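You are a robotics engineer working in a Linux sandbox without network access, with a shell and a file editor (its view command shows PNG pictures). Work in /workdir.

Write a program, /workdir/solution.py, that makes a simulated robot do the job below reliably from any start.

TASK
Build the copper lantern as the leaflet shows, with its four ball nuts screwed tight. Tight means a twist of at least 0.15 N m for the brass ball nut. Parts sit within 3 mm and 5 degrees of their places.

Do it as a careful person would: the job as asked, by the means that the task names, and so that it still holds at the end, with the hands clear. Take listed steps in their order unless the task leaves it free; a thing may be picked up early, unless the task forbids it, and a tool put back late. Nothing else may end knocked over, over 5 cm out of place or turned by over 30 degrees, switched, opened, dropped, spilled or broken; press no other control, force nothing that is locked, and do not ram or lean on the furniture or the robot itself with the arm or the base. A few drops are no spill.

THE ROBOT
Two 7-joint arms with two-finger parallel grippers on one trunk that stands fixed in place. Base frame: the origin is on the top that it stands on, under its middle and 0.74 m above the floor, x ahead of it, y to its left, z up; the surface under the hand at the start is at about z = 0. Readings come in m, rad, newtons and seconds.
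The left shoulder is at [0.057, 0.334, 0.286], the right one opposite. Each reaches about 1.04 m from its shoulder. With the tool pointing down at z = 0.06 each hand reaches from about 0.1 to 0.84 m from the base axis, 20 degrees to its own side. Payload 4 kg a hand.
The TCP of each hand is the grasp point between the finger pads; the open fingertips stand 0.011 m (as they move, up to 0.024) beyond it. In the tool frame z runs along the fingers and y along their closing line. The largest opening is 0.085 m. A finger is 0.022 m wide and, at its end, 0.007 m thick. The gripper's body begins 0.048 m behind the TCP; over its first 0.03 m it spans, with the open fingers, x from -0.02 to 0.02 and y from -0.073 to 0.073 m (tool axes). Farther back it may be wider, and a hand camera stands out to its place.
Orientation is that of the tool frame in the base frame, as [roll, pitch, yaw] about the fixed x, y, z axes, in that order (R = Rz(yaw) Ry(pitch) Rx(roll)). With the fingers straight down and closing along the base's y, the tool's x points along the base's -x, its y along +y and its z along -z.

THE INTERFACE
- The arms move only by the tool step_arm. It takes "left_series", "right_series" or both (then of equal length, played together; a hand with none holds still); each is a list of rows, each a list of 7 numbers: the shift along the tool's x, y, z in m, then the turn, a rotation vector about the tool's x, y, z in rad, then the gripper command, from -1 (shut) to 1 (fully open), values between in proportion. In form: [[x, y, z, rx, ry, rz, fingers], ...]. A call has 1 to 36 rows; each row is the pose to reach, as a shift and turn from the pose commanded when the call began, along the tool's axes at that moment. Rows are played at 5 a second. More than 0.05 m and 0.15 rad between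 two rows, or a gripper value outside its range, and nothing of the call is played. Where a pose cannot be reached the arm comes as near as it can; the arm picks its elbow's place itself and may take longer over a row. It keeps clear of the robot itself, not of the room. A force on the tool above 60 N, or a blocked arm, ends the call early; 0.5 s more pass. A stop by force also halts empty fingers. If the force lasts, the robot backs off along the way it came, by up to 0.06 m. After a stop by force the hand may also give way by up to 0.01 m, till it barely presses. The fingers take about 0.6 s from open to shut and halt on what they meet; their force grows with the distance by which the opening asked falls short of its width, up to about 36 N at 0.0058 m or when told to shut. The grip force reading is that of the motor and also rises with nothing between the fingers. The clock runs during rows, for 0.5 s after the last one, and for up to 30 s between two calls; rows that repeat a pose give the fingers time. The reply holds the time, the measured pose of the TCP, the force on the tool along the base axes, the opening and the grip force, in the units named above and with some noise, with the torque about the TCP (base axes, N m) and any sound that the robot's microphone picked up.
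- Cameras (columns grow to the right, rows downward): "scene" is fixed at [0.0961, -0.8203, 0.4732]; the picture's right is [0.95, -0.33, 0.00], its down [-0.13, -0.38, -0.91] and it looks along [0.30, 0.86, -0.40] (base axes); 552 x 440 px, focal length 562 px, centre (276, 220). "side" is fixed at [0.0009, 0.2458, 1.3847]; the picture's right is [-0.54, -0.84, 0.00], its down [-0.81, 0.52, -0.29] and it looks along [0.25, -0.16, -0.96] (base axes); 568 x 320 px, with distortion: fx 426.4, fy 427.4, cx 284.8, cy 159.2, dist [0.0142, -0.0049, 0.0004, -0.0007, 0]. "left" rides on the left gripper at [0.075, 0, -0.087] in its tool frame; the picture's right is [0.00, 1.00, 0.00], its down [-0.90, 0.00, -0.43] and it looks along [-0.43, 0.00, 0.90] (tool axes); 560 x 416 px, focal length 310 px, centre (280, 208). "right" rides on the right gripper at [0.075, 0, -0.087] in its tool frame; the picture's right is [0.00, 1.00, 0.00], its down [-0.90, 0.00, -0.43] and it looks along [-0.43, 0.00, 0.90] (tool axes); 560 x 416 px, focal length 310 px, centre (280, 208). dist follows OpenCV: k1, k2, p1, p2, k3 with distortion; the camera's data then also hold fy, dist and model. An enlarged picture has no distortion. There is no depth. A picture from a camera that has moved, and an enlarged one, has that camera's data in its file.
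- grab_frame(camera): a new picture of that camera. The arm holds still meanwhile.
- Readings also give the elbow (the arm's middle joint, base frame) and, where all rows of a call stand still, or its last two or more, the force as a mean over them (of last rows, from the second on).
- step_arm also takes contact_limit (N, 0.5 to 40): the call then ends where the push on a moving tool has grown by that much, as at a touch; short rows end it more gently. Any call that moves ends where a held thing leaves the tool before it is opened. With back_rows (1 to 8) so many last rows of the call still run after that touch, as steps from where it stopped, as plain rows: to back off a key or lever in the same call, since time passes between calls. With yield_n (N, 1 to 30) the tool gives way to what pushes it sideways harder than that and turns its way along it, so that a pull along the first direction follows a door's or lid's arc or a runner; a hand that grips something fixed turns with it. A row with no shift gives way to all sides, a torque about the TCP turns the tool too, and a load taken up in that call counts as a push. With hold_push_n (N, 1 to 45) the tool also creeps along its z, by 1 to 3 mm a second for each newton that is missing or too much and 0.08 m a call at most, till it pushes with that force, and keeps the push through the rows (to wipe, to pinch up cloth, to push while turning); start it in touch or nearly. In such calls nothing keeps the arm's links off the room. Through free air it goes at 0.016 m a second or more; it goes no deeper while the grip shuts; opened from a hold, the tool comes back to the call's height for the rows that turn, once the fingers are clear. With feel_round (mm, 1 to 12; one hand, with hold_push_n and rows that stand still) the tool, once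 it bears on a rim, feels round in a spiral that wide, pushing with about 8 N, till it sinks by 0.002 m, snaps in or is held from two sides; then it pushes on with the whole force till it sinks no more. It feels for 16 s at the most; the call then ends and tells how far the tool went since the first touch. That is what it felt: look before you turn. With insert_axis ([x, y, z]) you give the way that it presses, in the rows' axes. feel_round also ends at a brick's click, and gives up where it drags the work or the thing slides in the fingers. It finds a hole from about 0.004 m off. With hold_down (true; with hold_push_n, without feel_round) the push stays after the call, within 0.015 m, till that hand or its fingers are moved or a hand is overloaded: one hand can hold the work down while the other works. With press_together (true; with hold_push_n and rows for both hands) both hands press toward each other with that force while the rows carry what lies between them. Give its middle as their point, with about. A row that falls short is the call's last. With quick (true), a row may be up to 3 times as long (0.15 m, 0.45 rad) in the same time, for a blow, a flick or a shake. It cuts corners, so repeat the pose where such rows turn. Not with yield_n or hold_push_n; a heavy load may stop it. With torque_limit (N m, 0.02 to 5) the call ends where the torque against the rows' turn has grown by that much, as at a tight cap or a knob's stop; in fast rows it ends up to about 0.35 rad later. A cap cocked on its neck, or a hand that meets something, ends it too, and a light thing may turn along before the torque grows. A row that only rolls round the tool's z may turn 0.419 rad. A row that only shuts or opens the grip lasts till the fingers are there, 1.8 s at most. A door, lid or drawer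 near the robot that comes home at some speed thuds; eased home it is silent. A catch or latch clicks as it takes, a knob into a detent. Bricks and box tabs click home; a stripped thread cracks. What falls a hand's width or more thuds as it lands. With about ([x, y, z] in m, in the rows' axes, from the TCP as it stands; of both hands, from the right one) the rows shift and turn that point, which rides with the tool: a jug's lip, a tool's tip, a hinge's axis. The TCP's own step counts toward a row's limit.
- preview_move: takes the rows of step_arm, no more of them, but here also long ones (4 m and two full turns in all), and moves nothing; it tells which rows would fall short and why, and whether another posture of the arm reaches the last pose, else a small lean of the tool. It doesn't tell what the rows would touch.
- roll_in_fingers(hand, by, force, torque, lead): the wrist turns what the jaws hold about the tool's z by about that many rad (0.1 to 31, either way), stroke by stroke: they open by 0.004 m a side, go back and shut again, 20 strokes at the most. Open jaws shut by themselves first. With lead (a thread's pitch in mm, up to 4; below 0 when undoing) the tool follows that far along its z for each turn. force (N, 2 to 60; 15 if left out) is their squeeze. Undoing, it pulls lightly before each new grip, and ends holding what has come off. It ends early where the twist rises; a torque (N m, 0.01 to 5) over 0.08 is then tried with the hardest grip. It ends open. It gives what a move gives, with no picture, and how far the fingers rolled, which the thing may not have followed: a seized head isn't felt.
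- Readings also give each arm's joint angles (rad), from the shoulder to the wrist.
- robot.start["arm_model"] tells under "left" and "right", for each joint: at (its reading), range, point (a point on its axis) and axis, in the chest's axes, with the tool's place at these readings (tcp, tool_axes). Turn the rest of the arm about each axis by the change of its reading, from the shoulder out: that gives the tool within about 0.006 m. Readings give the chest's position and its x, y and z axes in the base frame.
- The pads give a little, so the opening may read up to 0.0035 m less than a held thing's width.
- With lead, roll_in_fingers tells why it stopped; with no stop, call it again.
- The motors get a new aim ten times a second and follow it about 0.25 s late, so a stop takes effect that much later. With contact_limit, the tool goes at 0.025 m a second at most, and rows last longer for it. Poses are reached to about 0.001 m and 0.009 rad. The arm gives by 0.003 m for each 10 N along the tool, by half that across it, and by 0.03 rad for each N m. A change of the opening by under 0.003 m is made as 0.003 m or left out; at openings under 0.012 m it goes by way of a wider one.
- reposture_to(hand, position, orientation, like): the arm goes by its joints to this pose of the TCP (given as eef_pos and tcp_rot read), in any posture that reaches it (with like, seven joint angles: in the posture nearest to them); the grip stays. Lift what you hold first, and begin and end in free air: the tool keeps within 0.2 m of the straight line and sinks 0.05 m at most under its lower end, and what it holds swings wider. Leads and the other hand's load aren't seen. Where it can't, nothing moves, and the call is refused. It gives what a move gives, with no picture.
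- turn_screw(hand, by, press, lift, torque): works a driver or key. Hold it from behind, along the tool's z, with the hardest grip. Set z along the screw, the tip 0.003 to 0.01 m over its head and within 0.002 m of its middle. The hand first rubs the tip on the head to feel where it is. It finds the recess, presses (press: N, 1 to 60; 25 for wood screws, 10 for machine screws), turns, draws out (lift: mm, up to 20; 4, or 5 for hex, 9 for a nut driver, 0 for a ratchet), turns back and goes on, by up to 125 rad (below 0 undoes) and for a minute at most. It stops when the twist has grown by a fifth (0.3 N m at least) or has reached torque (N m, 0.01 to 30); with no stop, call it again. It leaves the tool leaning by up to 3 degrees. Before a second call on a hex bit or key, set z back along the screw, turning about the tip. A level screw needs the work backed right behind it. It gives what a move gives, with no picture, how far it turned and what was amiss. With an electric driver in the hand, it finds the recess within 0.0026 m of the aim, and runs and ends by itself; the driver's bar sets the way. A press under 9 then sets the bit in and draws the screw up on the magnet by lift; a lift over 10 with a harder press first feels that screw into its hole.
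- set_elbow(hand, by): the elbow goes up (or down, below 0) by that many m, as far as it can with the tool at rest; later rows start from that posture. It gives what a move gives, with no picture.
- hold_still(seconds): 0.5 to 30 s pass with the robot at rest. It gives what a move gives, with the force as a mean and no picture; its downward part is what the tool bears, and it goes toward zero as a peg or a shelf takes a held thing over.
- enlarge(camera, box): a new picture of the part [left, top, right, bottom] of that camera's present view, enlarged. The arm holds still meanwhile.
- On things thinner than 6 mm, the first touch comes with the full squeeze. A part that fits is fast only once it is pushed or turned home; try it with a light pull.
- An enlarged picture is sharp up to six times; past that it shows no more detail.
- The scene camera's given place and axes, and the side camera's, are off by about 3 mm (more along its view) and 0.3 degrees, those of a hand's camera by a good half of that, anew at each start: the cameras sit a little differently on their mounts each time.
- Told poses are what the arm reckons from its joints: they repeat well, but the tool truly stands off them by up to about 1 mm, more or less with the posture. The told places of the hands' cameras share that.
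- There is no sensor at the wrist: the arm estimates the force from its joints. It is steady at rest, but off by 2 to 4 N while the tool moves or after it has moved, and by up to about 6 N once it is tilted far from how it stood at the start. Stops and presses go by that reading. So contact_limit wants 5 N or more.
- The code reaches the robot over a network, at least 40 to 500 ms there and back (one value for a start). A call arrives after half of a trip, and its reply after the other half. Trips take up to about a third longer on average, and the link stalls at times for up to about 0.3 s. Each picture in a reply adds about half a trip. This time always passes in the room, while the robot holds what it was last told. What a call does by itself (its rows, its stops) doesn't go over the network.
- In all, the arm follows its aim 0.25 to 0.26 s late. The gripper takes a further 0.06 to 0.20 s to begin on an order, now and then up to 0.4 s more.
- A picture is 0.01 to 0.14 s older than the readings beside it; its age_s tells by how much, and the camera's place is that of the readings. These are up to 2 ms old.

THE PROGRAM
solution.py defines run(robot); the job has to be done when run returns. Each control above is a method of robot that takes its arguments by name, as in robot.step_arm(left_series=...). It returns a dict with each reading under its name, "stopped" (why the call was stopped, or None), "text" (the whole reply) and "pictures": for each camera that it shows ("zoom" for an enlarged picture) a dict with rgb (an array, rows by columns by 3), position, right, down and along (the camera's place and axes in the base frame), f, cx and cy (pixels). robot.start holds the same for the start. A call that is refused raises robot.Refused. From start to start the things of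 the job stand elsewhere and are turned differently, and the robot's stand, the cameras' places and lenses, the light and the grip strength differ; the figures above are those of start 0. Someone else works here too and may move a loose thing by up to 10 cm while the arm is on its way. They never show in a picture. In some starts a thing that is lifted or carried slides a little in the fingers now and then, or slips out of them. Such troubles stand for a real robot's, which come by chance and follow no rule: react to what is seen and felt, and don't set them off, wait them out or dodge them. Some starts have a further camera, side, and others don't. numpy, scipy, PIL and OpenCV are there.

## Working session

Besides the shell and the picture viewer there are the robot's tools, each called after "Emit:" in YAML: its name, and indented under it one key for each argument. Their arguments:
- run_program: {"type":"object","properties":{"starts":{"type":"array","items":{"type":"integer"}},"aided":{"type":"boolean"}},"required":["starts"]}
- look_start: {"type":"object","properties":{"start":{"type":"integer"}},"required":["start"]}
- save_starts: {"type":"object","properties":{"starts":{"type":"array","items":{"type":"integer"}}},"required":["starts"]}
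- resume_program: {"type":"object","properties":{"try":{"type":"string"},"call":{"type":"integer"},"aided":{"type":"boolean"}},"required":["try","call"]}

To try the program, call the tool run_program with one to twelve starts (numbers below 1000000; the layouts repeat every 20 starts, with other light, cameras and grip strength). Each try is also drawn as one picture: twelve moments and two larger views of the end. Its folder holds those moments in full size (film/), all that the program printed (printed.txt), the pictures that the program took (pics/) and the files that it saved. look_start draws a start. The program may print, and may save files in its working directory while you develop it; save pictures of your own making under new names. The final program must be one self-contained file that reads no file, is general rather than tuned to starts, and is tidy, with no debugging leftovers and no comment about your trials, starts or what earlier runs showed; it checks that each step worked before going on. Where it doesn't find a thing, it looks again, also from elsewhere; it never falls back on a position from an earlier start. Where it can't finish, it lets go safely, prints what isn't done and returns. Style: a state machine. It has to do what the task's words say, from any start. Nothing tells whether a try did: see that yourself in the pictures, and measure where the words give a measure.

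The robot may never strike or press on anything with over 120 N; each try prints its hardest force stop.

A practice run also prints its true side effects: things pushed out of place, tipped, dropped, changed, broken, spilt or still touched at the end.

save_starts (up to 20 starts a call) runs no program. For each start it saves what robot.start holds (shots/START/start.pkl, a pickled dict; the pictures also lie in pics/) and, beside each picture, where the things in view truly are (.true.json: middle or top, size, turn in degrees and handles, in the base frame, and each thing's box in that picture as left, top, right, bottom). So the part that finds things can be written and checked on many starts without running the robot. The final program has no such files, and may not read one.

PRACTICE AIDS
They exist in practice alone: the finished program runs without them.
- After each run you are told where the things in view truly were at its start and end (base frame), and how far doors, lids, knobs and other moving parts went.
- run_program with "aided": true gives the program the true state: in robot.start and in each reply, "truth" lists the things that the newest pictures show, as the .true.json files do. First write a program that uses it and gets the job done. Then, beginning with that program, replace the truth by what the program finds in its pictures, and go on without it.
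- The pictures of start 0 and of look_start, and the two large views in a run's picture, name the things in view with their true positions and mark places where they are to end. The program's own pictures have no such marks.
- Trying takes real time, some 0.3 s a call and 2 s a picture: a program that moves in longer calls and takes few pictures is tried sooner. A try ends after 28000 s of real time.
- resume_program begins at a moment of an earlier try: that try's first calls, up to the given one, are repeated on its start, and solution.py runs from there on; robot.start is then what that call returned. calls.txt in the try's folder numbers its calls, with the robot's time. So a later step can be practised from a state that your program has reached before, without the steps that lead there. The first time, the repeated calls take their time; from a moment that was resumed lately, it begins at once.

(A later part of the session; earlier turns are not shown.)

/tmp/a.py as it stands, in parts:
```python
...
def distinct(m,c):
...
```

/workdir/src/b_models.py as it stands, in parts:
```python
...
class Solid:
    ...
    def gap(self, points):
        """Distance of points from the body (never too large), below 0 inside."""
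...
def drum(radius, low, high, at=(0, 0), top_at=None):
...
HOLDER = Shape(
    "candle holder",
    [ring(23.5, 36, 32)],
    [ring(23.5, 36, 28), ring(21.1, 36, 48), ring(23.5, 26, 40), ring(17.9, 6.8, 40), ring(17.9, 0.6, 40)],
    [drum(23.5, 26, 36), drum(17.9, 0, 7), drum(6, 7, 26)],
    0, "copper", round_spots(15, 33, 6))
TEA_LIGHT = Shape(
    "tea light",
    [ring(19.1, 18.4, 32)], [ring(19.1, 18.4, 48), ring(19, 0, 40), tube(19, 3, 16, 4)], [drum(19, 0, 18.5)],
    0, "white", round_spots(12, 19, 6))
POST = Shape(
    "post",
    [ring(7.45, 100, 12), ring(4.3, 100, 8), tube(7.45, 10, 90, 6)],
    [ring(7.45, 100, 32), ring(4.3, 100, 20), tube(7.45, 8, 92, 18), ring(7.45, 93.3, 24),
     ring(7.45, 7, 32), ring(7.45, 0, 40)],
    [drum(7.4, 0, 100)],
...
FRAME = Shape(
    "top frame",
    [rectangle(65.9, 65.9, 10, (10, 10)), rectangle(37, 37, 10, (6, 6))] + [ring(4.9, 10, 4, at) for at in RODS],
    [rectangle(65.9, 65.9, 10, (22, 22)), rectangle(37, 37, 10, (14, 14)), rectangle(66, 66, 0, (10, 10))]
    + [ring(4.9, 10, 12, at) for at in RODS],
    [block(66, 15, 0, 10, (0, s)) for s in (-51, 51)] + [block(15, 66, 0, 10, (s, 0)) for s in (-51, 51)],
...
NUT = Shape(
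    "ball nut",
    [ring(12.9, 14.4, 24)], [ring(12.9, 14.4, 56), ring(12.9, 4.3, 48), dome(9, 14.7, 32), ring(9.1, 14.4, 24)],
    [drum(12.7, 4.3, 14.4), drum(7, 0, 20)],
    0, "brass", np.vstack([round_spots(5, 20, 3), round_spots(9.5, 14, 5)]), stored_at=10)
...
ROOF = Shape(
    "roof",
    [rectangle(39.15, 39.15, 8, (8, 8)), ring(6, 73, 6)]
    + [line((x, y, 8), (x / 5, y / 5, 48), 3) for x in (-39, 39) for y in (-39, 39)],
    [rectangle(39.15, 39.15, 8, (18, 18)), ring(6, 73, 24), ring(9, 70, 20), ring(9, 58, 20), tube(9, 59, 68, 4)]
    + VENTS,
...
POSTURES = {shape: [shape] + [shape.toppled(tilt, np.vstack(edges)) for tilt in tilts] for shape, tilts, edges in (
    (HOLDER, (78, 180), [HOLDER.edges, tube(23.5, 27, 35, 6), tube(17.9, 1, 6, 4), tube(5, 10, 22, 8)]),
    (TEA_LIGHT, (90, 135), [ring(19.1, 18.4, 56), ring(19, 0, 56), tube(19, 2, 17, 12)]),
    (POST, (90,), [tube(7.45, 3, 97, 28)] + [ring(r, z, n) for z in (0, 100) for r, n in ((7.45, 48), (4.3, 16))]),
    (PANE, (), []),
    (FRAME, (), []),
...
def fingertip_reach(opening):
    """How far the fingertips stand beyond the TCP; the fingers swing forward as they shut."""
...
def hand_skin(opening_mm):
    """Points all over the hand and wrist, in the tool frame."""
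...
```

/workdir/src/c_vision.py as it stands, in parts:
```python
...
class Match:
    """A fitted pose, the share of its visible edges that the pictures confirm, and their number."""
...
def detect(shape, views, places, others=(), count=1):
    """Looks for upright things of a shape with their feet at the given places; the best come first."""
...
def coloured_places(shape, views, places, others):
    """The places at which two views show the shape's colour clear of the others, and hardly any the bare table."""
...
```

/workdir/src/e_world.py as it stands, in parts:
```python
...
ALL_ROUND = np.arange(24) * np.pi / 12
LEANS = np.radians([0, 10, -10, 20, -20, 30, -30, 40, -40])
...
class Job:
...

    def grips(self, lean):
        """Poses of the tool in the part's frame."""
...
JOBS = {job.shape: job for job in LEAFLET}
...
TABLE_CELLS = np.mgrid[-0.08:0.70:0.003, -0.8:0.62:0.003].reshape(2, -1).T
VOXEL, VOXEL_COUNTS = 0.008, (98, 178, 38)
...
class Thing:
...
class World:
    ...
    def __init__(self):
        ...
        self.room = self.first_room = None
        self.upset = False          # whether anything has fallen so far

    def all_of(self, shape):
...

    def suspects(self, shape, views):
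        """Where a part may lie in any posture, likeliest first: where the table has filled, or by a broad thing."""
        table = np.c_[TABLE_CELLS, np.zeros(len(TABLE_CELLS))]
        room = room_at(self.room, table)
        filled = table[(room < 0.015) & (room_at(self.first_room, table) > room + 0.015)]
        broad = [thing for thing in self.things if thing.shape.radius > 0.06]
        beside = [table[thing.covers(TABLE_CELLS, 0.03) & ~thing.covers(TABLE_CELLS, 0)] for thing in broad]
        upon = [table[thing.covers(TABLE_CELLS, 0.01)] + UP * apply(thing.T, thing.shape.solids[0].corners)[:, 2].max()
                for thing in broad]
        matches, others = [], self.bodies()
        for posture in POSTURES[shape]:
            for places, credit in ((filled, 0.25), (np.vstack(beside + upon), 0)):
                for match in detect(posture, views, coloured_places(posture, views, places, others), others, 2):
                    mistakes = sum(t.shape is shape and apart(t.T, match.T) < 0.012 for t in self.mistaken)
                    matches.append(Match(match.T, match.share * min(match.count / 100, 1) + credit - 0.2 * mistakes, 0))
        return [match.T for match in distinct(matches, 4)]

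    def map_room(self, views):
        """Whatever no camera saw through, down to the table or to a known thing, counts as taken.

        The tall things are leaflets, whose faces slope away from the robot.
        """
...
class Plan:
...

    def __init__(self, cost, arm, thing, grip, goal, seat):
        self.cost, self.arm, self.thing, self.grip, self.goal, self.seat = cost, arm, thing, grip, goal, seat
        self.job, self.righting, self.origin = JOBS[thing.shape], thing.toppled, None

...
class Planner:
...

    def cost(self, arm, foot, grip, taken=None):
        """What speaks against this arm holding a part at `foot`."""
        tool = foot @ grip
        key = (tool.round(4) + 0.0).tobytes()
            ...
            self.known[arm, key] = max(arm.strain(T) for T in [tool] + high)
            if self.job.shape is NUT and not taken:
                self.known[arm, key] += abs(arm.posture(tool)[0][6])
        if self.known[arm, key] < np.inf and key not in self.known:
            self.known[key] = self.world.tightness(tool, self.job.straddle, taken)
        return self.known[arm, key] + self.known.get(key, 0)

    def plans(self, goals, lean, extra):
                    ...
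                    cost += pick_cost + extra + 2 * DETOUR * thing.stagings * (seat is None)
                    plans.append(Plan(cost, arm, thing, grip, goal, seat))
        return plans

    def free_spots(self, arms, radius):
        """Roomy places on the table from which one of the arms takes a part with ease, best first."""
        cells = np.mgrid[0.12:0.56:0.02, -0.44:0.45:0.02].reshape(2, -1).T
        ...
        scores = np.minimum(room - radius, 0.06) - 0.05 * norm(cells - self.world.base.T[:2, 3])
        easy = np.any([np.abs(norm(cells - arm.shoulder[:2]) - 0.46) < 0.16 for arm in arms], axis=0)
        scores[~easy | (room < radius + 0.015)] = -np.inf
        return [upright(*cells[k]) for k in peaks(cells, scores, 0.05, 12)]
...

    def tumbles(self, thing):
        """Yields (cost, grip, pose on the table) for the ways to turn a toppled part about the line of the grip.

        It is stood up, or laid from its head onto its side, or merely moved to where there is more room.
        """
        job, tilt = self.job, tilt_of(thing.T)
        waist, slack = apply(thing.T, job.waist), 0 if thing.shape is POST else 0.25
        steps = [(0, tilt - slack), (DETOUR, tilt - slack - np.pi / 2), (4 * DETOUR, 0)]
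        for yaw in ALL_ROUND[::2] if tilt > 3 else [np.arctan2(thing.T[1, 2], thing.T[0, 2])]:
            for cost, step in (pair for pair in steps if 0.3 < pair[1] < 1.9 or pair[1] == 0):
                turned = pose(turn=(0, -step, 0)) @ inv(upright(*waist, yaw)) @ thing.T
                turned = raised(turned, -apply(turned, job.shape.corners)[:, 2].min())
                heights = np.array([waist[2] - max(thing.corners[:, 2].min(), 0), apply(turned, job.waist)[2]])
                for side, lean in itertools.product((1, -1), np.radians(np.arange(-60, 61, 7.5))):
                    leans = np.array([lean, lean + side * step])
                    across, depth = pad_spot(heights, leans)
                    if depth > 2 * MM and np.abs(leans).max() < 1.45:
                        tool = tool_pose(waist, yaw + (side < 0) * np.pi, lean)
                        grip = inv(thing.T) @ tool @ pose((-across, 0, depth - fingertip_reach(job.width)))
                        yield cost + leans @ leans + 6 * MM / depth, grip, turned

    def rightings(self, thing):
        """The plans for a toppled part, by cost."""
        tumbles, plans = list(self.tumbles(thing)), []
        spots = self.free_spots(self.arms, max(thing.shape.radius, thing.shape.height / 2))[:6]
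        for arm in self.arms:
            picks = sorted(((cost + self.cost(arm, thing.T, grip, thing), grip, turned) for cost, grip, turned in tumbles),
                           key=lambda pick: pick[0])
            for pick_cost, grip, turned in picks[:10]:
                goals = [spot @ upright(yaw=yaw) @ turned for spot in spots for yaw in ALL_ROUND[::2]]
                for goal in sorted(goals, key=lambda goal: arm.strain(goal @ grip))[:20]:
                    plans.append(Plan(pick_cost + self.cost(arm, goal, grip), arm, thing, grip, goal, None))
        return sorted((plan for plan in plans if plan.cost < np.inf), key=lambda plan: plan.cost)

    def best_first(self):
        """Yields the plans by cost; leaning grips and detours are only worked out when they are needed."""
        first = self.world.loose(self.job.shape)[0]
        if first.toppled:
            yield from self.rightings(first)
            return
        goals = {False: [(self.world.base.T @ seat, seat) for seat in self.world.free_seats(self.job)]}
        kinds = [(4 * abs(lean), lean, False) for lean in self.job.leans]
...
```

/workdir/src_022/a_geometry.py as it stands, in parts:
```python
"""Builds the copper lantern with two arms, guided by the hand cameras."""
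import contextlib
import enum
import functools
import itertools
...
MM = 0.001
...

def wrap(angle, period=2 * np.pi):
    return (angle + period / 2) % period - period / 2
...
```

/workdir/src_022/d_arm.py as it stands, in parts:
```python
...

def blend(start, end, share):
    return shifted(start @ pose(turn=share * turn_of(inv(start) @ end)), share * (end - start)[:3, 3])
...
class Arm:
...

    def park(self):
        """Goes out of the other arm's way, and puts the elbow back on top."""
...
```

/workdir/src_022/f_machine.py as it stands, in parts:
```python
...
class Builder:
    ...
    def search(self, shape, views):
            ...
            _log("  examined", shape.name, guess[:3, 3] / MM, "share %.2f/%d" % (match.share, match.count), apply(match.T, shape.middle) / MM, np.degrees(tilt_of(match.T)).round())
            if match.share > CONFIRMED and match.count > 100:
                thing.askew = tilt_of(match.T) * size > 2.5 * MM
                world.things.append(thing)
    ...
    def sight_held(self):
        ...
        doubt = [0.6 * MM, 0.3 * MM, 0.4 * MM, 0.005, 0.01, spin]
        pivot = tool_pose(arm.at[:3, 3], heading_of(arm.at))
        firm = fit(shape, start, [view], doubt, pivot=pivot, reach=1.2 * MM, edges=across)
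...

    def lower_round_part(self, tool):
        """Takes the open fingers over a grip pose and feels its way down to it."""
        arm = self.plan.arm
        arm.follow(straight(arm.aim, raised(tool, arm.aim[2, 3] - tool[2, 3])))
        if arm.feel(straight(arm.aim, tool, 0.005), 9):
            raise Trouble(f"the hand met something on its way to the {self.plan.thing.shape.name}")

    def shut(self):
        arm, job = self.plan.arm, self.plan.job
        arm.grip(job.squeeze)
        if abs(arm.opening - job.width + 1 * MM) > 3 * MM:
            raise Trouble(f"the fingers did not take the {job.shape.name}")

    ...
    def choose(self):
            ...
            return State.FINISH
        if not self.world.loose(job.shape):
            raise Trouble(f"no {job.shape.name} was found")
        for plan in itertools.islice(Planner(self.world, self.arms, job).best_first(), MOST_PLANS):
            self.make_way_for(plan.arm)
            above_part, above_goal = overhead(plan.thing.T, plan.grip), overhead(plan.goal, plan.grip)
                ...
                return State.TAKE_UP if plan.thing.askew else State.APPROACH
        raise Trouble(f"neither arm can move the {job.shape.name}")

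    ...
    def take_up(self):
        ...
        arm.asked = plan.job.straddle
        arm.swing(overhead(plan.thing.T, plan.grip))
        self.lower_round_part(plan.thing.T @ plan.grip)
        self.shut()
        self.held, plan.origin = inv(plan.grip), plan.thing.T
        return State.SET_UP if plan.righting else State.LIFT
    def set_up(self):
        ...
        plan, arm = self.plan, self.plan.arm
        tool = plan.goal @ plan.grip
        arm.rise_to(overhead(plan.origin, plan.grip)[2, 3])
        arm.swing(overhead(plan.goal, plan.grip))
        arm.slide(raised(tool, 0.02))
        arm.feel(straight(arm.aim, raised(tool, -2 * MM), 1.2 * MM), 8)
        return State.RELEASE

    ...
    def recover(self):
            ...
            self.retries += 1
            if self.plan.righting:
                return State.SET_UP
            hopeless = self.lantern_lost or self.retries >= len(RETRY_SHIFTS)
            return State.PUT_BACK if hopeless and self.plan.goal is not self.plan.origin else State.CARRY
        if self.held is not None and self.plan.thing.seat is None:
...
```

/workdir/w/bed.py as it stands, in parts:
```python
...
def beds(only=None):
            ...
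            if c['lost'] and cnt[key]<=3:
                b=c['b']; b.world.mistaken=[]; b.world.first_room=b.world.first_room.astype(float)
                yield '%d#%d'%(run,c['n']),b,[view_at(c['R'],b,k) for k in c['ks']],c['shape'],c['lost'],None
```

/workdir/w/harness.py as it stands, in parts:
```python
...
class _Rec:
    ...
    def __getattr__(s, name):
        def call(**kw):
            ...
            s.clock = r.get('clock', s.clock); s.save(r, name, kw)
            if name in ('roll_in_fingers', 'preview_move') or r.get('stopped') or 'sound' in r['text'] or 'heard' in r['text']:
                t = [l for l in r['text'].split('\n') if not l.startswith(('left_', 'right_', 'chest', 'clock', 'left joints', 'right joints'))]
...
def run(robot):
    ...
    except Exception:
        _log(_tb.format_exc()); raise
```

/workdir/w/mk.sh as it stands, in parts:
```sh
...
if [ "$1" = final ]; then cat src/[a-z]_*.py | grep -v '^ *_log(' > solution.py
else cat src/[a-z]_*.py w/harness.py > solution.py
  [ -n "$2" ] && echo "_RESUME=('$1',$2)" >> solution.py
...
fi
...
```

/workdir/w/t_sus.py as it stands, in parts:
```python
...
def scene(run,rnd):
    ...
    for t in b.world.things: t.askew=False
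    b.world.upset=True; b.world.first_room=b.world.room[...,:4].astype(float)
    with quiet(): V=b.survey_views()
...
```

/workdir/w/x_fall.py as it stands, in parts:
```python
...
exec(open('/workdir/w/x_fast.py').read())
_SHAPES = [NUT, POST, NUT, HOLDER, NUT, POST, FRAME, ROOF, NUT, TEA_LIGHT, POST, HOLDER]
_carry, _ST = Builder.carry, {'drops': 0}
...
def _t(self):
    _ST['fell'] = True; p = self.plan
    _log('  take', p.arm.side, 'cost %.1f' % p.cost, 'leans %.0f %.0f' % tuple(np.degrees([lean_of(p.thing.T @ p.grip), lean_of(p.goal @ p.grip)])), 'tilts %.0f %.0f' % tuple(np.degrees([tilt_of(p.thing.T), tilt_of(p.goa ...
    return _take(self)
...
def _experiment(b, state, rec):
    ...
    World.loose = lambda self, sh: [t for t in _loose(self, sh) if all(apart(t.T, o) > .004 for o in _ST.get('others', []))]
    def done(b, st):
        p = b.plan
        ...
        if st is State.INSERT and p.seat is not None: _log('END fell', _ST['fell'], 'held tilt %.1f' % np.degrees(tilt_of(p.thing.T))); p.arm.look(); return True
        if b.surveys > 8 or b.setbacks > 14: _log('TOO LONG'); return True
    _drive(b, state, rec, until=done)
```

View /workdir/w/b.png

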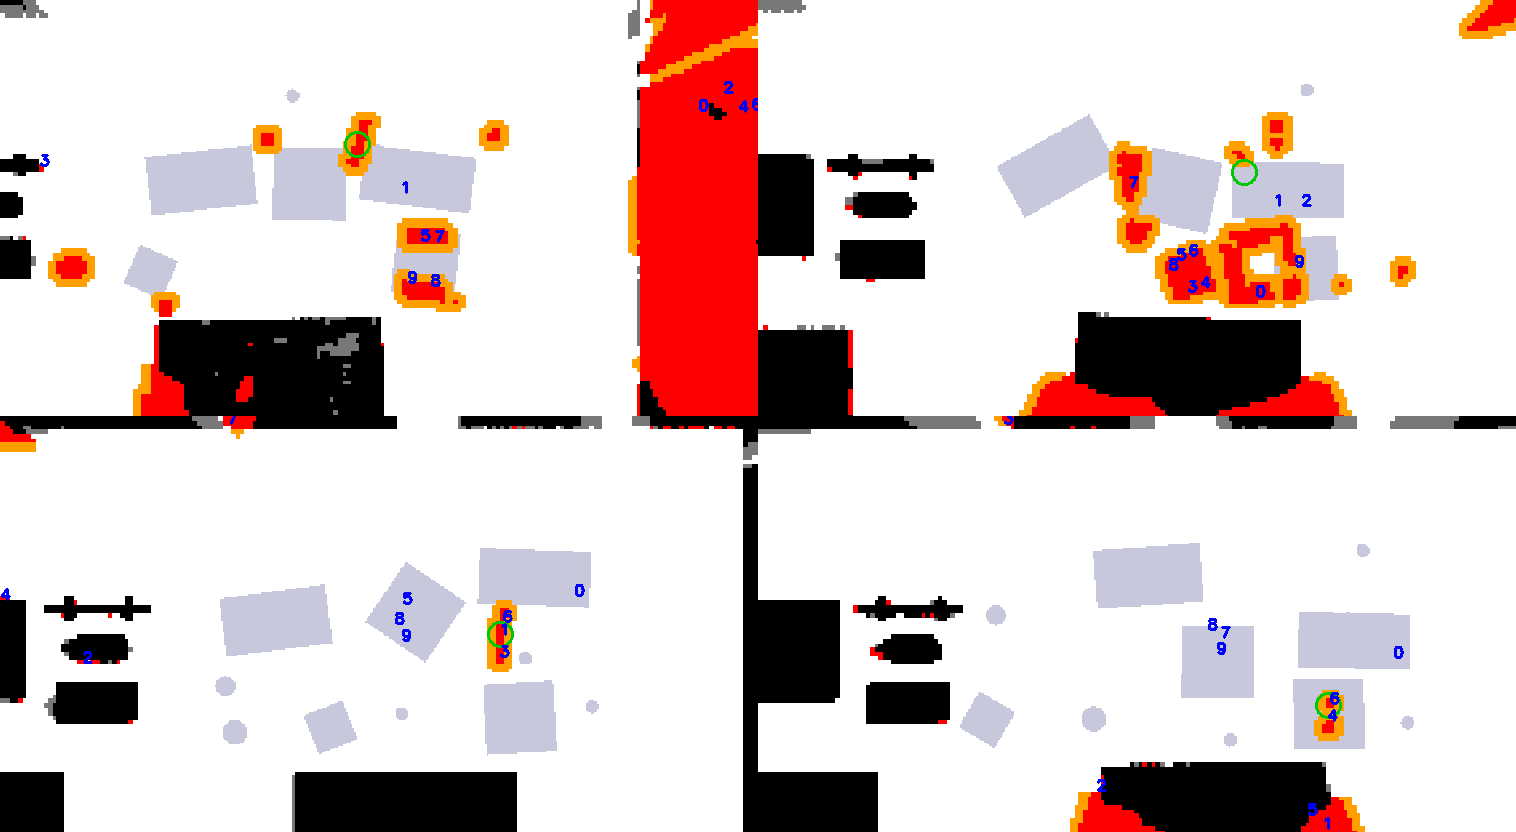

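```bash
cd /workdir/w; cat > e.py <<'E'
from sub import sub
s=open('../src/e_world.py').read()
a=s.index('    def suspects'); b=s.index('    def map_room')
s=s[:a]+'''    def suspects(self, shape, views):
        """Where a part may lie in any posture: most likely at a new blot on the table, else on or by something."""
        table = np.c_[TABLE_CELLS, np.zeros(len(TABLE_CELLS))]
        blots = ndimage.label(self.room[..., :1] < 0)[0]
        old = np.isin(blots, np.r_[0, blots[self.first_room < 0]])
        lone = room_at(VOXEL * ndimage.distance_transform_edt(old), table) < (0 if old.all() else 0.02)
        room = room_at(self.room, table)
        beside, upon = (room < 0.015) & (room_at(self.first_room, table) > room + 0.015), []
        for thing in (thing for thing in self.things if thing.shape.radius > 0.06):
            beside |= thing.covers(TABLE_CELLS, 0.03) & ~thing.covers(TABLE_CELLS, 0)
            top = apply(thing.T, thing.shape.solids[0].corners)[:, 2].max()
            upon.append(table[thing.covers(TABLE_CELLS, 0.01)] + UP * top)
        matches, others = [], self.bodies()
        for places, credit in [(table[lone], 0.3), (table[beside & ~lone], 0)] + [(top, 0) for top in upon]:
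            for posture in POSTURES[shape]:
                for match in detect(posture, views, coloured_places(posture, views, places, others), others):
                    mistakes = sum(t.shape is shape and apart(t.T, match.T) < 0.012 for t in self.mistaken)
                    matches.append(Match(match.T, match.share * min(match.count / 100, 1) + credit - 0.2 * mistakes, 0))
        return [match.T for match in distinct(matches, 4)]

'''+s[b:]
a=s.index('    def tumbles'); b=s.index('    def best_first')
s=s[:a]+'''    def tumbles(self, thing):
        """Yields (cost, grip, pose on the table) for the ways to turn a toppled part about the line of the grip.

        It is stood up, or laid from its head onto its side, or merely moved to where there is more room.
        A post may stand on either end; the other parts drop onto their feet from a slight tilt.
        """
        job, tilt = self.job, tilt_of(thing.T)
        waist = apply(thing.T, job.waist)
        steps = [(0, tilt - 0.27), (DETOUR, tilt - 0.27 - np.pi / 2)]
        if thing.shape is POST:
            steps = [(0, tilt), (0, tilt - np.pi)]
        steps = [(cost, step) for cost, step in steps if abs(step) < 1.7 and (step > 0.25 or thing.shape is POST)]
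        yaws = ALL_ROUND[::2] if tilt > 3 else [np.arctan2(thing.T[1, 2], thing.T[0, 2])]
        for yaw, (cost, step) in itertools.product(yaws, steps + [(3 * DETOUR * (1 + self.world.shuffles), 0)]):
            turned = pose(turn=(0, -step, 0)) @ inv(upright(*waist, yaw)) @ thing.T
            turned = raised(turned, -apply(turned, job.shape.corners)[:, 2].min())
            heights = np.array([waist[2] - max(thing.corners[:, 2].min(), 0), apply(turned, job.waist)[2]])
            for side, lean in itertools.product((1, -1), np.radians(np.arange(-37.5, 38, 7.5))):
                leans = np.array([lean, lean + side * step])
                across, depth = pad_spot(heights, leans)
                if depth > 2 * MM and -0.67 < leans[1] < 1.12:
                    tool = tool_pose(waist, yaw + (side < 0) * np.pi, lean)
                    grip = inv(thing.T) @ tool @ pose((-across, 0, depth - fingertip_reach(job.width)))
                    yield cost + leans @ leans + 6 * MM / depth, grip, turned

    def rightings(self, thing):
        """The plans for a toppled part, by cost. A hand that leans far points away from its shoulder."""
        tumbles, plans = list(self.tumbles(thing)), []
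        for arm in self.arms:
            picks = [(cost + self.cost(arm, thing.T, grip, thing), grip, turned) for cost, grip, turned in tumbles]
            for pick_cost, grip, turned in sorted(picks, key=lambda pick: pick[0])[:6]:
                steep = lean_of(turned @ grip) > 0.67
                radius = max(thing.shape.radius, thing.shape.height / 2)
                for spot in self.free_spots([arm], radius, (0.48, 0.64) if steep else (0.3, 0.6)):
                    x, y = spot[:2, 3] - arm.shoulder[:2]
                    for twist in (-0.25, 0, 0.25) if steep else (-2, -1, 0, 1, 2):
                        goal = spot @ upright(yaw=np.arctan2(y, x) + twist - heading_of(turned @ grip)) @ turned
                        cost = pick_cost + self.cost(arm, goal, grip) + arm.strain(plumb(overhead(goal, grip)))
                        plans.append(Plan(cost, arm, thing, grip, goal, None))
        return sorted((plan for plan in plans if plan.cost < np.inf), key=lambda plan: plan.cost)

'''+s[b:]
open('../src/e_world.py','w').write(s)
sub('e','''    def free_spots(self, arms, radius):
        """Roomy places on the table from which one of the arms takes a part with ease, best first."""''','''    def free_spots(self, arms, radius, reach=(0.3, 0.62)):
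        """Roomy places on the table within this reach of one of the arms, best first."""''')
sub('e','''        easy = np.any([np.abs(norm(cells - arm.shoulder[:2]) - 0.46) < 0.16 for arm in arms], axis=0)
''','''        easy = np.any([np.digitize(norm(cells - arm.shoulder[:2]), reach) == 1 for arm in arms], axis=0)
''')
sub('e','''            self.known[key] = self.world.tightness(tool, self.job.straddle, taken)
''','''            self.known[key] = (self.world.tightness(tool, self.job.straddle, taken)
                               + 2 * DETOUR * sum(mismatch(tool, T) < 0.025 for T in self.world.blocked))
''')
sub('e','''        self.upset = False          # whether anything has fallen so far
''','''        self.blocked = []           # poses of the tool that the hand did not get to
        self.upset = False          # whether anything has fallen so far
''')
sub('e','(3 * DETOUR * (1 + self.world.shuffles), 0)','(3 * DETOUR, 0)')
sub('d','''def blend(start, end, share):''','''def plumb(tool):
    return tool_pose(tool[:3, 3], heading_of(tool))


def blend(start, end, share):''')
sub('d','''    def park(self):''','''    def raise_elbow(self):
        with contextlib.suppress(self.robot.Refused):
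            self.read(self.robot.set_elbow(hand=self.side, by=0.3))

    def park(self):''')
sub('f','pivot = tool_pose(arm.at[:3, 3], heading_of(arm.at))','pivot = plumb(arm.at)')
sub('f','''        if arm.feel(straight(arm.aim, tool, 0.005), 9):
            raise Trouble(f"the hand met something on its way to the {self.plan.thing.shape.name}")
''','''        if arm.feel(straight(arm.aim, tool, 0.005), 9):
            self.world.blocked.append(tool)
            raise Trouble(f"the hand met something on its way down")
'''.replace('f"the hand','"the hand'))
sub('f','lower_round_part(self, tool):\n        """Takes the open fingers over a grip pose','lower_to(self, tool):\n        """Takes the hand over a pose')
s=open('../src/f_machine.py').read().replace('lower_round_part','lower_to'); open('../src/f_machine.py','w').write(s)
sub('f','''        arm.swing(overhead(plan.thing.T, plan.grip))
        self.lower_to(plan.thing.T @ plan.grip)
''','''        arm.swing(overhead(plan.thing.T, plan.grip))
        arm.raise_elbow()
        self.lower_to(plan.thing.T @ plan.grip)
''')
sub('f','''        tool = plan.goal @ plan.grip
        arm.rise_to(overhead(plan.origin, plan.grip)[2, 3])
        arm.swing(overhead(plan.goal, plan.grip))
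        arm.slide(raised(tool, 0.02))
        arm.feel(straight(arm.aim, raised(tool, -2 * MM), 1.2 * MM), 8)
''','''        tool, above = plan.goal @ plan.grip, overhead(plan.goal, plan.grip)
        arm.rise_to(overhead(plan.origin, plan.grip)[2, 3])
        arm.swing(plumb(above))
        arm.swing(above)
        arm.raise_elbow()
        self.lower_to(raised(tool, 6 * MM))
        arm.feel(straight(arm.aim, raised(tool, -2 * MM), 1 * MM), 8)
''')
sub('f','''            if self.plan.righting:
                return State.SET_UP
''','''            if self.plan.righting:
                self.plan.goal = self.plan.origin
                return State.SET_UP if self.retries < 3 else State.GIVE_UP
''')
sub('f','''        if not self.world.loose(job.shape):
            raise Trouble(f"no {job.shape.name} was found")
''','''        if not self.world.loose(job.shape):
            self.setbacks += 2
            raise Trouble(f"no {job.shape.name} was found")
''')
sub('f','''        raise Trouble(f"neither arm''','''        self.setbacks += 2
        raise Trouble(f"neither arm''')
sub('f','if match.share > CONFIRMED and match.count > 100:\n                thing.askew','if match.share > CONFIRMED:\n                thing.askew')
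E
python3 e.py; cat > t_right.py <<'E'
exec(open('bed.py').read())
last=None
for name,b,V,shape,lost,tr in beds(sys.argv[1:]):
    W=b.world; W.blocked=[]
    for t in lost:
        if t['tilt']<30 or t['centre'][2]>.03 and shape is not ROOF: continue
        if name[2]=='#' and last==(name[:2],t['tilt']): continue
        last=(name[:2],t['tilt']); o=[]; t0=time.time()
        P=POSTURES[shape][-1] if shape in (POST,ROOF) else min(POSTURES[shape][1:],key=lambda p:abs(np.degrees(tilt_of(p.part))-t['tilt']))
        with quiet(): ms=detect(P,V,np.r_[t['centre'][:2],0]+np.mgrid[-.006:.007:.003,-.006:.007:.003,0:1].reshape(3,-1).T,W.bodies())
        if not ms: continue
        th=Thing(shape,ms[0].T@P.part); th.askew=True; W.things.append(th); W.map_room(V)
        for a in b.arms: a.aim=a.parking
        t0=time.time(); ps=Planner(W,b.arms,JOBS[shape]).rightings(th); W.things.pop()
        p=ps[0] if ps else None
        _print(name,shape.name.split()[-1],'%.0f'%np.degrees(tilt_of(th.T)),*(['%s c%.0f l%.0f,%.0f t%.0f'%(p.arm.side[0],p.cost,*np.degrees([lean_of(th.T@p.grip),lean_of(p.goal@p.grip),tilt_of(p.goal)]))] if p else ['NONE']),'%.0fs'%(time.time()-t0),end=' | ',flush=True)
E
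sed -i 's/b.world.first_room=b.world.room\[...,:4\]/b.world.first_room=b.world.room[...,:1]/' t_sus.py; sed -i 's/b.world.first_room=b.world.first_room.astype/b.world.first_room=b.world.first_room[...,:1].astype/' bed.py
export OMP_NUM_THREADS=1 OPENBLAS_NUM_THREADS=1; (timeout 560 python3 t_sus2.py 63 69 70 82 73 77 74 > o1.txt 2>&1 &) ; timeout 560 python3 t_right.py > o2.txt 2>&1; cat o1.txt; echo; cat o2.txt
```

```text
63.0 light t180 r0 d1 5s | 63.1 post t90 r0 d6 10s | 63.2 post t90 r0 d1 12s | 69.0 nut t147 r1 d1 7s | 69.1 holder t78 r0 d1 10s | 69.1 post t90 MISS z29 52 7s | 69.1 nut t147 r1 d2 6s | 69.2 nut t147 r2 d2 7s | 69.2 post t90 MISS z29 48,t90 r0 d1 8s | 70.0 nut t147 r0 d0 11s | 70.1 frame t6 r0 d0 2s | 70.1 holder t4 r0 d2 12s | 
60.0 nut 90 r c3 l-15,60 t15 1s | 60.1 nut 90 r c2 l-15,60 t15 1s | 60.1 nut 135 l c6 l-7,22 t105 1s | 60.2 nut 90 r c3 l-15,60 t15 1s | 60.2 nut 135 l c6 l7,-22 t105 1s | 61.0 nut 150 NONE 1s | 61.1 holder 78 l c2 l-22,40 t15 1s | 61.1 nut 150 NONE 1s | 61.1 nut 135 r c7 l-7,-37 t105 1s | 61.2 roof 115 l c45 l7,7 t115 1s | 61.2 nut 150 NONE 1s | 61.2 nut 135 r c10 l23,52 t105 1s | 62.2 nut 90 r c2 l-15,60 t15 1s | 63.0 light 135 r c13 l-8,-37 t105 2s | 63.1 post 90 NONE 1s | 63.2 post 90 NONE 1s | 64.0 light 90 l c50 l-0,-0 t90 1s | 64.1 holder 78 l c1 l-15,48 t15 1s | 64.2 roof 115 NONE 1s | 64.2 post 90 l c11 l-30,60 t180 1s | 65.1 holder 180 l c18 l0,0 t180 0s | 65.1 nut 90 r c4 l-22,52 t15 1s | 65.2 roof 115 r c16 l15,15 t115 1s | 65.2 nut 90 r c2 l-22,52 t15 1s | 66.0 nut 180 l c12 l-22,52 t105 1s | 66.1 holder 78 NONE 1s | 66.1 nut 180 l c12 l-22,52 t105 1s | 66.2 nut 90 r c16 l-0,-0 t90 1s | 67.0 nut 135 NONE 2s | 67.1 nut 135 NONE 1s | 67.1 nut 90 NONE 1s | 67.2 nut 135 NONE 1s | 67.2 nut 90 NONE 1s | 68.1 post 90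 r c6 l-30,60 t180 1s | 68.2 post 90 r c4 l-30,60 t0 1s | 69.0 nut 150 l c6 l7,-37 t105 1s | 69.1 holder 78 l c17 l15,15 t78 1s | 69.1 post 90 NONE 1s | 69.1 nut 150 l c6 l-15,30 t105 1s | 69.2 nut 150 l c6 l-15,30 t105 1s | 69.2 post 90 NONE 0s | 70.0 nut 150 r c7 l7,-37 t105 1s | 70.1 nut 90 l c3 l-22,52 t15 1s | 70.1 nut 150 r c7 l-8,37 t105 1s | 70.2 nut 90 r c3 l38,-37 t15 1s | 70.2 nut 150 r c13 l-7,37 t105 1s | 71.0 post 90 NONE 1s | 71.1 post 90 NONE 1s | 71.2 post 90 NONE 0s | 73#138 post 90 NONE 1s | 74#63 nut 135 l c49 l23,52 t105 1s | 74#199 nut 90 l c3 l-22,52 t15 2s | 75#105 holder 78 l c1 l-15,48 t15 1s | 77#100 post 90 l c4 l-30,60 t0 1s | 80#63 nut 135 l c6 l-0,-30 t105 2s | 80#112 nut 90 r c16 l0,0 t90 2s | 81#165 light 135 l c9 l15,45 t105 1s | 82#59 post 90 NONE 1s | 83#62 holder 78 NONE 1s | 
```

```bash
cd /workdir/w; cat o1.txt | cut -d'|' -f12-; cat > e.py <<'E'
s=open('t_right.py').read()
s=s.replace("t0=time.time(); ps=Planner(W,b.arms,JOBS[shape]).rightings(th); W.things.pop()","""t0=time.time(); pl=Planner(W,b.arms,JOBS[shape]); ps=pl.rightings(th); why='NONE'
        if not ps:
            tb=list(pl.tumbles(th)); ok=[g for c,g,_ in tb if any(a.strain(th.T@g)<np.inf and a.strain(overhead(th.T,g))<np.inf for a in b.arms)]
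            free=[g for g in ok if W.tightness(th.T@g,pl.job.straddle,th)<np.inf]; why='NONE %d/%d/%d'%(len(tb),len(ok),len(free))
            if ok and not free:
                g=min(ok,key=lambda g:abs(lean_of(th.T@g))); pts=apply(th.T@g,hand_skin(round(pl.job.straddle/MM))); o=min(W.things,key=lambda t:t.gap(pts).min()); k=o.gap(pts).argmin()
                why+=' %s %.0f at%s'%(o.shape.name,o.gap(pts).min()*1e3,np.round(hand_skin(round(pl.job.straddle/MM))[k]*1e3).astype(int))
        W.things.pop()
        if ps and os.environ.get('BAD'): continue""").replace("['NONE']","[why]")
open('t_right.py','w').write(s)
E
python3 e.py; BAD=1 python3 t_right.py 61 63 64 66 67 69 71 73 82 83
```

```text
 70.1 holder t4 r0 d2 12s | 70.1 nut t90 r1 d2,t147 r0 d1 10s | 70.2 nut t90 r2 d2,t147 r1 d1 10s | 
61.0 nut 150 NONE 35/23/0 ball nut 8 at[ -6 -20  14] 1s | 61.1 nut 150 NONE 35/23/0 ball nut 8 at[-6 20 14] 1s | 61.2 nut 150 NONE 35/27/0 ball nut 8 at[-6 20 14] 1s | 63.1 post 90 NONE 26/26/0 post rack -5 at[  7 -24  22] 1s | 63.2 post 90 NONE 26/26/0 post rack -4 at[-11  24  22] 1s | 64.2 roof 115 NONE 22/22/0 pane rack -5 at[ 11 -30  17] 1s | 66.1 holder 78 NONE 30/19/0 lantern base -5 at[-11 -43  14] 1s | 67.0 nut 135 NONE 39/27/0 frame rest -6 at[-2 22 22] 2s | 67.1 nut 135 NONE 39/39/0 frame rest -6 at[-11  22  22] 1s | 67.1 nut 90 NONE 27/27/0 lantern base -10 at[  0 -34  11] 1s | 67.2 nut 135 NONE 39/39/0 frame rest -6 at[  2 -28  22] 1s | 67.2 nut 90 NONE 27/21/0 lantern base -6 at[11 33 17] 1s | 69.1 post 90 NONE 26/24/0 frame rest -0 at[ -6 -16  15] 1s | 69.2 post 90 NONE 26/26/0 lantern base -10 at[11 30 16] 0s | 71.0 post 90 NONE 26/13/0 post rack -5 at[11 24 22] 1s | 71.1 post 90 NONE 26/13/0 post rack -5 at[ 7 24 22] 1s | 71.2 post 90 NONE 26/13/0 post rack -5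 at[11 24 22] 0s | 73#138 post 90 NONE 26/23/0 frame rest -6 at[ 2 26 20] 1s | 82#59 post 90 NONE 26/17/0 frame rest -3 at[ 11 -28  18] 1s | 83#62 holder 78 NONE 30/29/0 roof -7 at[ -7 -44  12] 1s | 
```

```bash
cd /workdir/w; cat > e.py <<'E'
from sub import sub
s=open('../src/e_world.py').read()
a=s.index('    def tumbles'); b=s.index('    def best_first')
s=s[:a]+'''    def tumbles(self, thing):
        """Yields (cost, grip, width, pose on the table) for turning a toppled part about the line of the grip.

        It is stood up, or laid from its head onto its side. A post may stand on either end; the other
        parts drop onto their feet from a slight tilt.
        """
        job, tilt = self.job, tilt_of(thing.T)
        waist = apply(thing.T, job.waist)
        steps = [(0, tilt - 0.27) if tilt < 1.95 else (DETOUR, tilt - 0.27 - np.pi / 2)]
        if thing.shape is POST:
            steps = [(0, tilt), (0, tilt - np.pi)]
        for yaw, (cost, step) in itertools.product(ALL_ROUND[::2] if tilt > 3 else [bearing(thing.T)], steps):
            turned = pose(turn=(0, -step, 0)) @ inv(upright(*waist, yaw)) @ thing.T
            turned = raised(turned, -apply(turned, job.shape.corners)[:, 2].min())
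            heights = np.array([waist[2] - max(thing.corners[:, 2].min(), 0), apply(turned, job.waist)[2]])
            for side, lean in itertools.product((1, -1), np.radians(np.arange(-37.5, 38, 7.5))):
                leans = np.array([lean, lean + side * step])
                across, depth = pad_spot(heights, leans)
                if depth > 2 * MM and -0.67 < leans[1] < 1.12:
                    tool = tool_pose(waist, yaw + (side < 0) * np.pi, lean)
                    grip = inv(thing.T) @ tool @ pose((-across, 0, depth - fingertip_reach(job.width)))
                    yield cost + leans @ leans + 6 * MM / depth, grip, job.width, turned

    def shuffles(self, thing):
        """Yields the same for merely moving a toppled part into the open, by whatever grip there is room for."""
        middle, corners, long = apply(thing.T, thing.shape.middle), thing.corners, thing.shape is POST
        turned = shifted(thing.T, -np.r_[middle[:2], corners[:, 2].min()])
        for yaw, lean in itertools.product(ALL_ROUND[::12] if long else ALL_ROUND, LEANS[[0, 3, 4]]):
            frame = upright(*middle, bearing(thing.T) + yaw)
            sides = apply(inv(frame), corners)[:, 1]
            width = sides.max() - sides.min()
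            for along in np.arange(-40, 41, 10) * MM if long else np.array([0, -6, 6]) * MM:
                point = apply(frame, (along, sides.min() + width / 2, 0)) + UP * along * np.cos(yaw) * thing.T[2, 2] * long
                depth = min(point[2] - max(corners[:, 2].min(), 0) - 2.5 * MM - 11 * MM * abs(np.sin(lean)), 8 * MM)
                for depth in (depth, 1.5 * MM)[:(depth > 1 * MM) + (depth > 3 * MM)] if width < 0.07 else ():
                    tool = tool_pose(point, yaw_of(frame), lean) @ pose((0, 0, depth - fingertip_reach(width)))
                    cost = 3 * DETOUR + 3 * abs(np.sin(2 * yaw)) + abs(lean) + abs(along) / 0.02 + 6 * MM / depth
                    yield cost, inv(thing.T) @ tool, width, turned

    def rightings(self, thing, ways):
        """The plans for a toppled part, by cost. A hand that leans far points away from its shoulder."""
        radius, plans = max(thing.shape.radius, thing.shape.height / 2), []
        ways = [(cost, grip, self.job.across(width), turned) for cost, grip, width, turned in ways]
        for arm in self.arms:
            spots = {True: self.free_spots([arm], radius, (0.48, 0.64)), False: self.free_spots([arm], radius)}
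            picks = [(way[0] + self.cost(arm, thing.T, way[1], thing, way[2]), *way[1:]) for way in ways]
            for pick_cost, grip, job, turned in sorted(picks, key=lambda pick: pick[0])[:6]:
                steep = lean_of(turned @ grip) > 0.67
                for spot, twist in itertools.product(spots[steep], (-0.25, 0, 0.25) if steep else range(-2, 3)):
                    outward = np.arctan2(*(spot[:3, 3] - arm.shoulder)[1::-1])
                    goal = spot @ upright(yaw=outward + twist - heading_of(turned @ grip)) @ turned
                    cost = (pick_cost + self.cost(arm, goal, grip, None, job) + arm.strain(plumb(overhead(goal, grip)))
                            + abs(wrap(bearing(goal) - outward)) * (abs(goal[2, 2]) < 0.9))
                    plans.append(Plan(cost, arm, thing, grip, goal, None, job))
        return sorted((plan for plan in plans if plan.cost < np.inf), key=lambda plan: plan.cost)

'''+s[b:]
open('../src/e_world.py','w').write(s)
sub('e','''            yield from self.rightings(first)
            return
''','''            plans = self.rightings(first, self.tumbles(first))
            if not plans or plans[0].cost > 3 * DETOUR:
                plans += self.rightings(first, self.shuffles(first))
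            yield from sorted(plans, key=lambda plan: plan.cost)
            return
''')
sub('e','''    def cost(self, arm, foot, grip, taken=None):
        """What speaks against this arm holding a part at `foot`."""
        tool = foot @ grip''','''    def cost(self, arm, foot, grip, taken=None, job=None):
        """What speaks against this arm holding a part at `foot`."""
        tool = foot @ grip''')
sub('e','self.world.tightness(tool, self.job.straddle, taken)','self.world.tightness(tool, (job or self.job).straddle, taken)')
sub('e','''            if self.job.shape is NUT and not taken:''','''            if self.job.shape is NUT and not taken and not job:''')
sub('e','''goal, seat):
        self.cost, self.arm, self.thing, self.grip, self.goal, self.seat = cost, arm, thing, grip, goal, seat
        self.job, self.righting, self.origin = JOBS[thing.shape], thing.toppled, None''','''goal, seat, job):
        self.cost, self.arm, self.thing, self.grip, self.goal, self.seat = cost, arm, thing, grip, goal, seat
        self.job, self.righting, self.origin = job, thing.toppled, None''')
sub('e','plans.append(Plan(cost, arm, thing, grip, goal, seat))','plans.append(Plan(cost, arm, thing, grip, goal, seat, self.job))')
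sub('e','''    def grips(self, lean):''','''    def across(self, width):
        """The same job with a close grip across another width, for a part that has toppled."""
        job = copy.copy(self)
        job.width, job.straddle = width, width + 8 * MM
        job.squeeze = self.squeeze and self.squeeze + width - self.width
        return job

    def grips(self, lean):''')
sub('a','import contextlib\n','import contextlib\nimport copy\n')
sub('a','''def wrap(angle''','''def bearing(T):
    """The direction in which the z axis is tilted."""
    return np.arctan2(T[1, 2], T[0, 2])


def wrap(angle''')
s=open('t_right.py').read()
a=s.index("t0=time.time(); pl=Planner"); b=s.index("        W.things.pop()")
s=s[:a]+"""t0=time.time(); pl=Planner(W,b.arms,JOBS[shape]); W.loose=lambda s:[th]; ps=list(pl.best_first()); why='NONE'
"""+s[b:]
s=s.replace("        if ps and os.environ.get('BAD'): continue","        if ps and ps[0].cost<13: _print('ok',end=' '); continue").replace("np.r_[t['centre'][:2],0]","np.r_[t['centre'][:2],max(0,t['centre'][2]-.0074) if shape is POST else 0]").replace("'%s c%.0f l%.0f,%.0f t%.0f'%(p.arm.side[0],p.cost,","'%s c%.0f w%.0f l%.0f,%.0f t%.0f'%(p.arm.side[0],p.cost,p.job.width*1e3,").replace("if t['tilt']<30 or t['centre'][2]>.03 and shape is not ROOF","if t['tilt']<30 or t['centre'][2]>.03 and shape is not ROOF or shape is POST and t['tilt']!=90")
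open('t_right.py','w').write(s)
E
python3 e.py; export OMP_NUM_THREADS=1 OPENBLAS_NUM_THREADS=1; (python3 t_right.py 60 61 62 63 64 65 66 > o1.txt 2>&1 &); python3 t_right.py 67 68 69 70 71 73 74 75 77 80 81 82 83; sleep 20; echo; cat o1.txt
```

```text
ok ok ok ok ok Traceback (most recent call last):
  File "/workdir/w/t_right.py", line 14, in <module>
    t0=time.time(); pl=Planner(W,b.arms,JOBS[shape]); W.loose=lambda s:[th]; ps=list(pl.best_first()); why='NONE'
                                                                                ~~~~^^^^^^^^^^^^^^^^^
  File "/workdir/src/e_world.py", line 481, in best_first
    plans += self.rightings(first, self.shuffles(first))
             ~~~~~~~~~~~~~~^^^^^^^^^^^^^^^^^^^^^^^^^^^^^
  File "/workdir/src/e_world.py", line 461, in rightings
    ways = [(cost, grip, self.job.across(width), turned) for cost, grip, width, turned in ways]
                                                                                          ^^^^
  File "/workdir/src/e_world.py", line 453, in shuffles
    for depth in (depth, 1.5 * MM)[:(depth > 1 * MM) + (depth > 3 * MM)] if width < 0.07 else ():
                 ~~~~~~~~~~~~~~~~~^^^^^^^^^^^^^^^^^^^^^^^^^^^^^^^^^^^^^^
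TypeError: slice indices must be integers or None or have an __index__ methodTraceback (most recent call last):
  File "/workdir/w/t_right.py", line 14, in <module>
    t0=time.time(); pl=Planner(W,b.arms,JOBS[shape]); W.loose=lambda s:[th]; ps=list(pl.best_first()); why='NONE'
                                                                                ~~~~^^^^^^^^^^^^^^^^^
  File "/workdir/src/e_world.py", line 481, in best_first
    plans += self.rightings(first, self.shuffles(first))
             ~~~~~~~~~~~~~~^^^^^^^^^^^^^^^^^^^^^^^^^^^^^
  File "/workdir/src/e_world.py", line 461, in rightings
    ways = [(cost, grip, self.job.across(width), turned) for cost, grip, width, turned in ways]
                                                                                          ^^^^
  File "/workdir/src/e_world.py", line 453, in shuffles
    for depth in (depth, 1.5 * MM)[:(depth > 1 * MM) + (depth > 3 * MM)] if width < 0.07 else ():
                 ~~~~~~~~~~~~~~~~~^^^^^^^^^^^^^^^^^^^^^^^^^^^^^^^^^^^^^^
TypeError: slice indices must be integers or None or have an __index__ method
```

```bash
cd /workdir/w; cat > e.py <<'E'
from sub import sub
s=open('../src/e_world.py').read()
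a=s.index('    def shuffles'); b=s.index('    def rightings')
s=s[:a]+'''    def shuffles(self, thing):
        """Yields the same for merely moving a toppled part into the open, by whatever grip there is room for."""
        middle, corners = apply(thing.T, thing.shape.middle), thing.corners
        turned = shifted(thing.T, -np.r_[middle[:2], corners[:, 2].min()])
        holds = [upright(*middle, bearing(thing.T) + yaw) @ upright(x * MM) for yaw in ALL_ROUND for x in (0, -6, 6)]
        if thing.shape is POST:
            holds = [upright(*apply(thing.T, UP * z * MM), bearing(thing.T) + yaw)
                     for yaw in (0, np.pi) for z in range(10, 100, 10)]
        for hold, lean, most in itertools.product(holds, LEANS[[0, 3, 4]], (8 * MM, 1.5 * MM)):
            sides = apply(inv(hold), corners)[:, 1]
            point, width = apply(hold, (0, (sides.min() + sides.max()) / 2, 0)), np.ptp(sides)
            depth = min(point[2] - max(corners[:, 2].min(), 0) - 2.5 * MM - 11 * MM * abs(np.sin(lean)), most)
            if depth > 1 * MM and width < 0.07:
                tool = tool_pose(point, yaw_of(hold), lean) @ pose((0, 0, depth - fingertip_reach(width)))
                awkward = 3 * abs(np.sin(2 * (yaw_of(hold) - bearing(thing.T)))) + norm(point - middle) / 0.02
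                yield 2 * DETOUR + awkward + abs(lean) + 6 * MM / depth, inv(thing.T) @ tool, width, turned

'''+s[b:]
open('../src/e_world.py','w').write(s)
sub('e','plans[0].cost > 3 * DETOUR','plans[0].cost > 2.5 * DETOUR')
E
python3 e.py; export OMP_NUM_THREADS=1 OPENBLAS_NUM_THREADS=1; (python3 t_right.py 60 61 62 63 64 65 66 > o1.txt 2>&1 &); python3 t_right.py 67 68 69 70 71 73 74 75 77 80 81 82 83; sleep 20; echo; cat o1.txt
```

```text
67.0 nut 135 NONE 4s | 67.1 nut 135 l c47 w25 l-0,-0 t135 3s | 67.1 nut 90 l c13 w20 l-0,-0 t90 3s | 67.2 nut 135 l c48 w26 l0,0 t135 3s | 67.2 nut 90 r c15 w27 l-20,-20 t90 3s | ok ok ok ok ok ok ok 69.2 post 90 l c16 w15 l0,0 t90 1s | 69.2 post 90 r c15 w15 l0,0 t90 1s | ok ok ok ok 70.2 nut 150 r c16 w25 l-15,30 t105 3s | 70.2 post 90 l c13 w15 l-0,-0 t90 1s | 71.0 post 90 r c13 w15 l0,0 t90 1s | 71.1 post 90 r c13 w15 l0,0 t90 1s | 71.2 post 90 r c13 w15 l0,0 t90 1s | 74#63 nut 135 l c20 w27 l20,20 t135 4s | ok ok ok ok ok ok ok 
ok ok ok ok ok 61.0 nut 150 NONE 4s | ok 61.1 nut 150 NONE 3s | ok 61.2 roof 115 l c36 w18 l-7,2 t105 1s | 61.2 nut 150 NONE 2s | ok ok 63.0 light 135 r c14 w38 l-8,-37 t105 4s | 63.1 post 90 l c13 w15 l-0,-0 t90 2s | ok 64.0 light 90 l c21 w40 l-0,-0 t90 4s | ok 64.2 roof 115 NONE 1s | ok ok ok ok ok 66.0 nut 180 l c15 w25 l-15,60 t105 3s | ok ok ok 
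```

```bash
cd /workdir/w; cat > e.py <<'E'
from sub import sub
sub('b','[drum(12.7, 4.3, 14.4), drum(7, 0, 20)],','[drum(12.7, 4.3, 14.4), drum(7, 0, 20), drum(2.5, 20, 23.3)],')
sub('f','''        if abs(arm.opening - job.width + 1 * MM) > 3 * MM:
            raise''','''        if abs(arm.opening - job.width + 1 * MM) > (7 if self.plan.righting else 3) * MM:
            self.world.blocked.append(arm.at)
            raise''')
sub('e','# poses of the tool that the hand did not get to','# poses of the tool that did not work out')
s=open('x_fall.py').read()
s=s.replace("[NUT, POST, NUT, HOLDER, NUT, POST, FRAME, ROOF, NUT, TEA_LIGHT, POST, HOLDER]","[NUT, POST, NUT, HOLDER, NUT, POST, POST, ROOF, NUT, TEA_LIGHT, POST, POST]")
s=s.replace("    def done(b, st):","""    _sus = World.suspects
    World.suspects = lambda self, sh, v: [T for T in _sus(self, sh, v) if all(apart(T, o) > .008 for o in _ST.get('others', []))]
    def done(b, st):""")
s=s.replace("'cost %.1f' % p.cost,","'cost %.1f w %.0f' % (p.cost, p.job.width * 1e3),").replace("b.surveys > 8","b.surveys > 7")
open('x_fall.py','w').write(s)
s=open('harness.py').read()
s=s.replace("""            if name in ('roll_in_fingers', 'preview_move')""","""            if name in ('roll_in_fingers', 'preview_move', 'set_elbow')""")
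s=s.replace("""        _log(_tb.format_exc()); raise""","""        _log(_tb.format_exc()); raise
    finally:
        import resource; _log('PEAK %d MB' % (resource.getrusage(0).ru_maxrss // 1000))""")
open('harness.py','w').write(s)
E
python3 e.py; ./mk.sh "" "" w/x_fall.py
```

```text
(no output)
```

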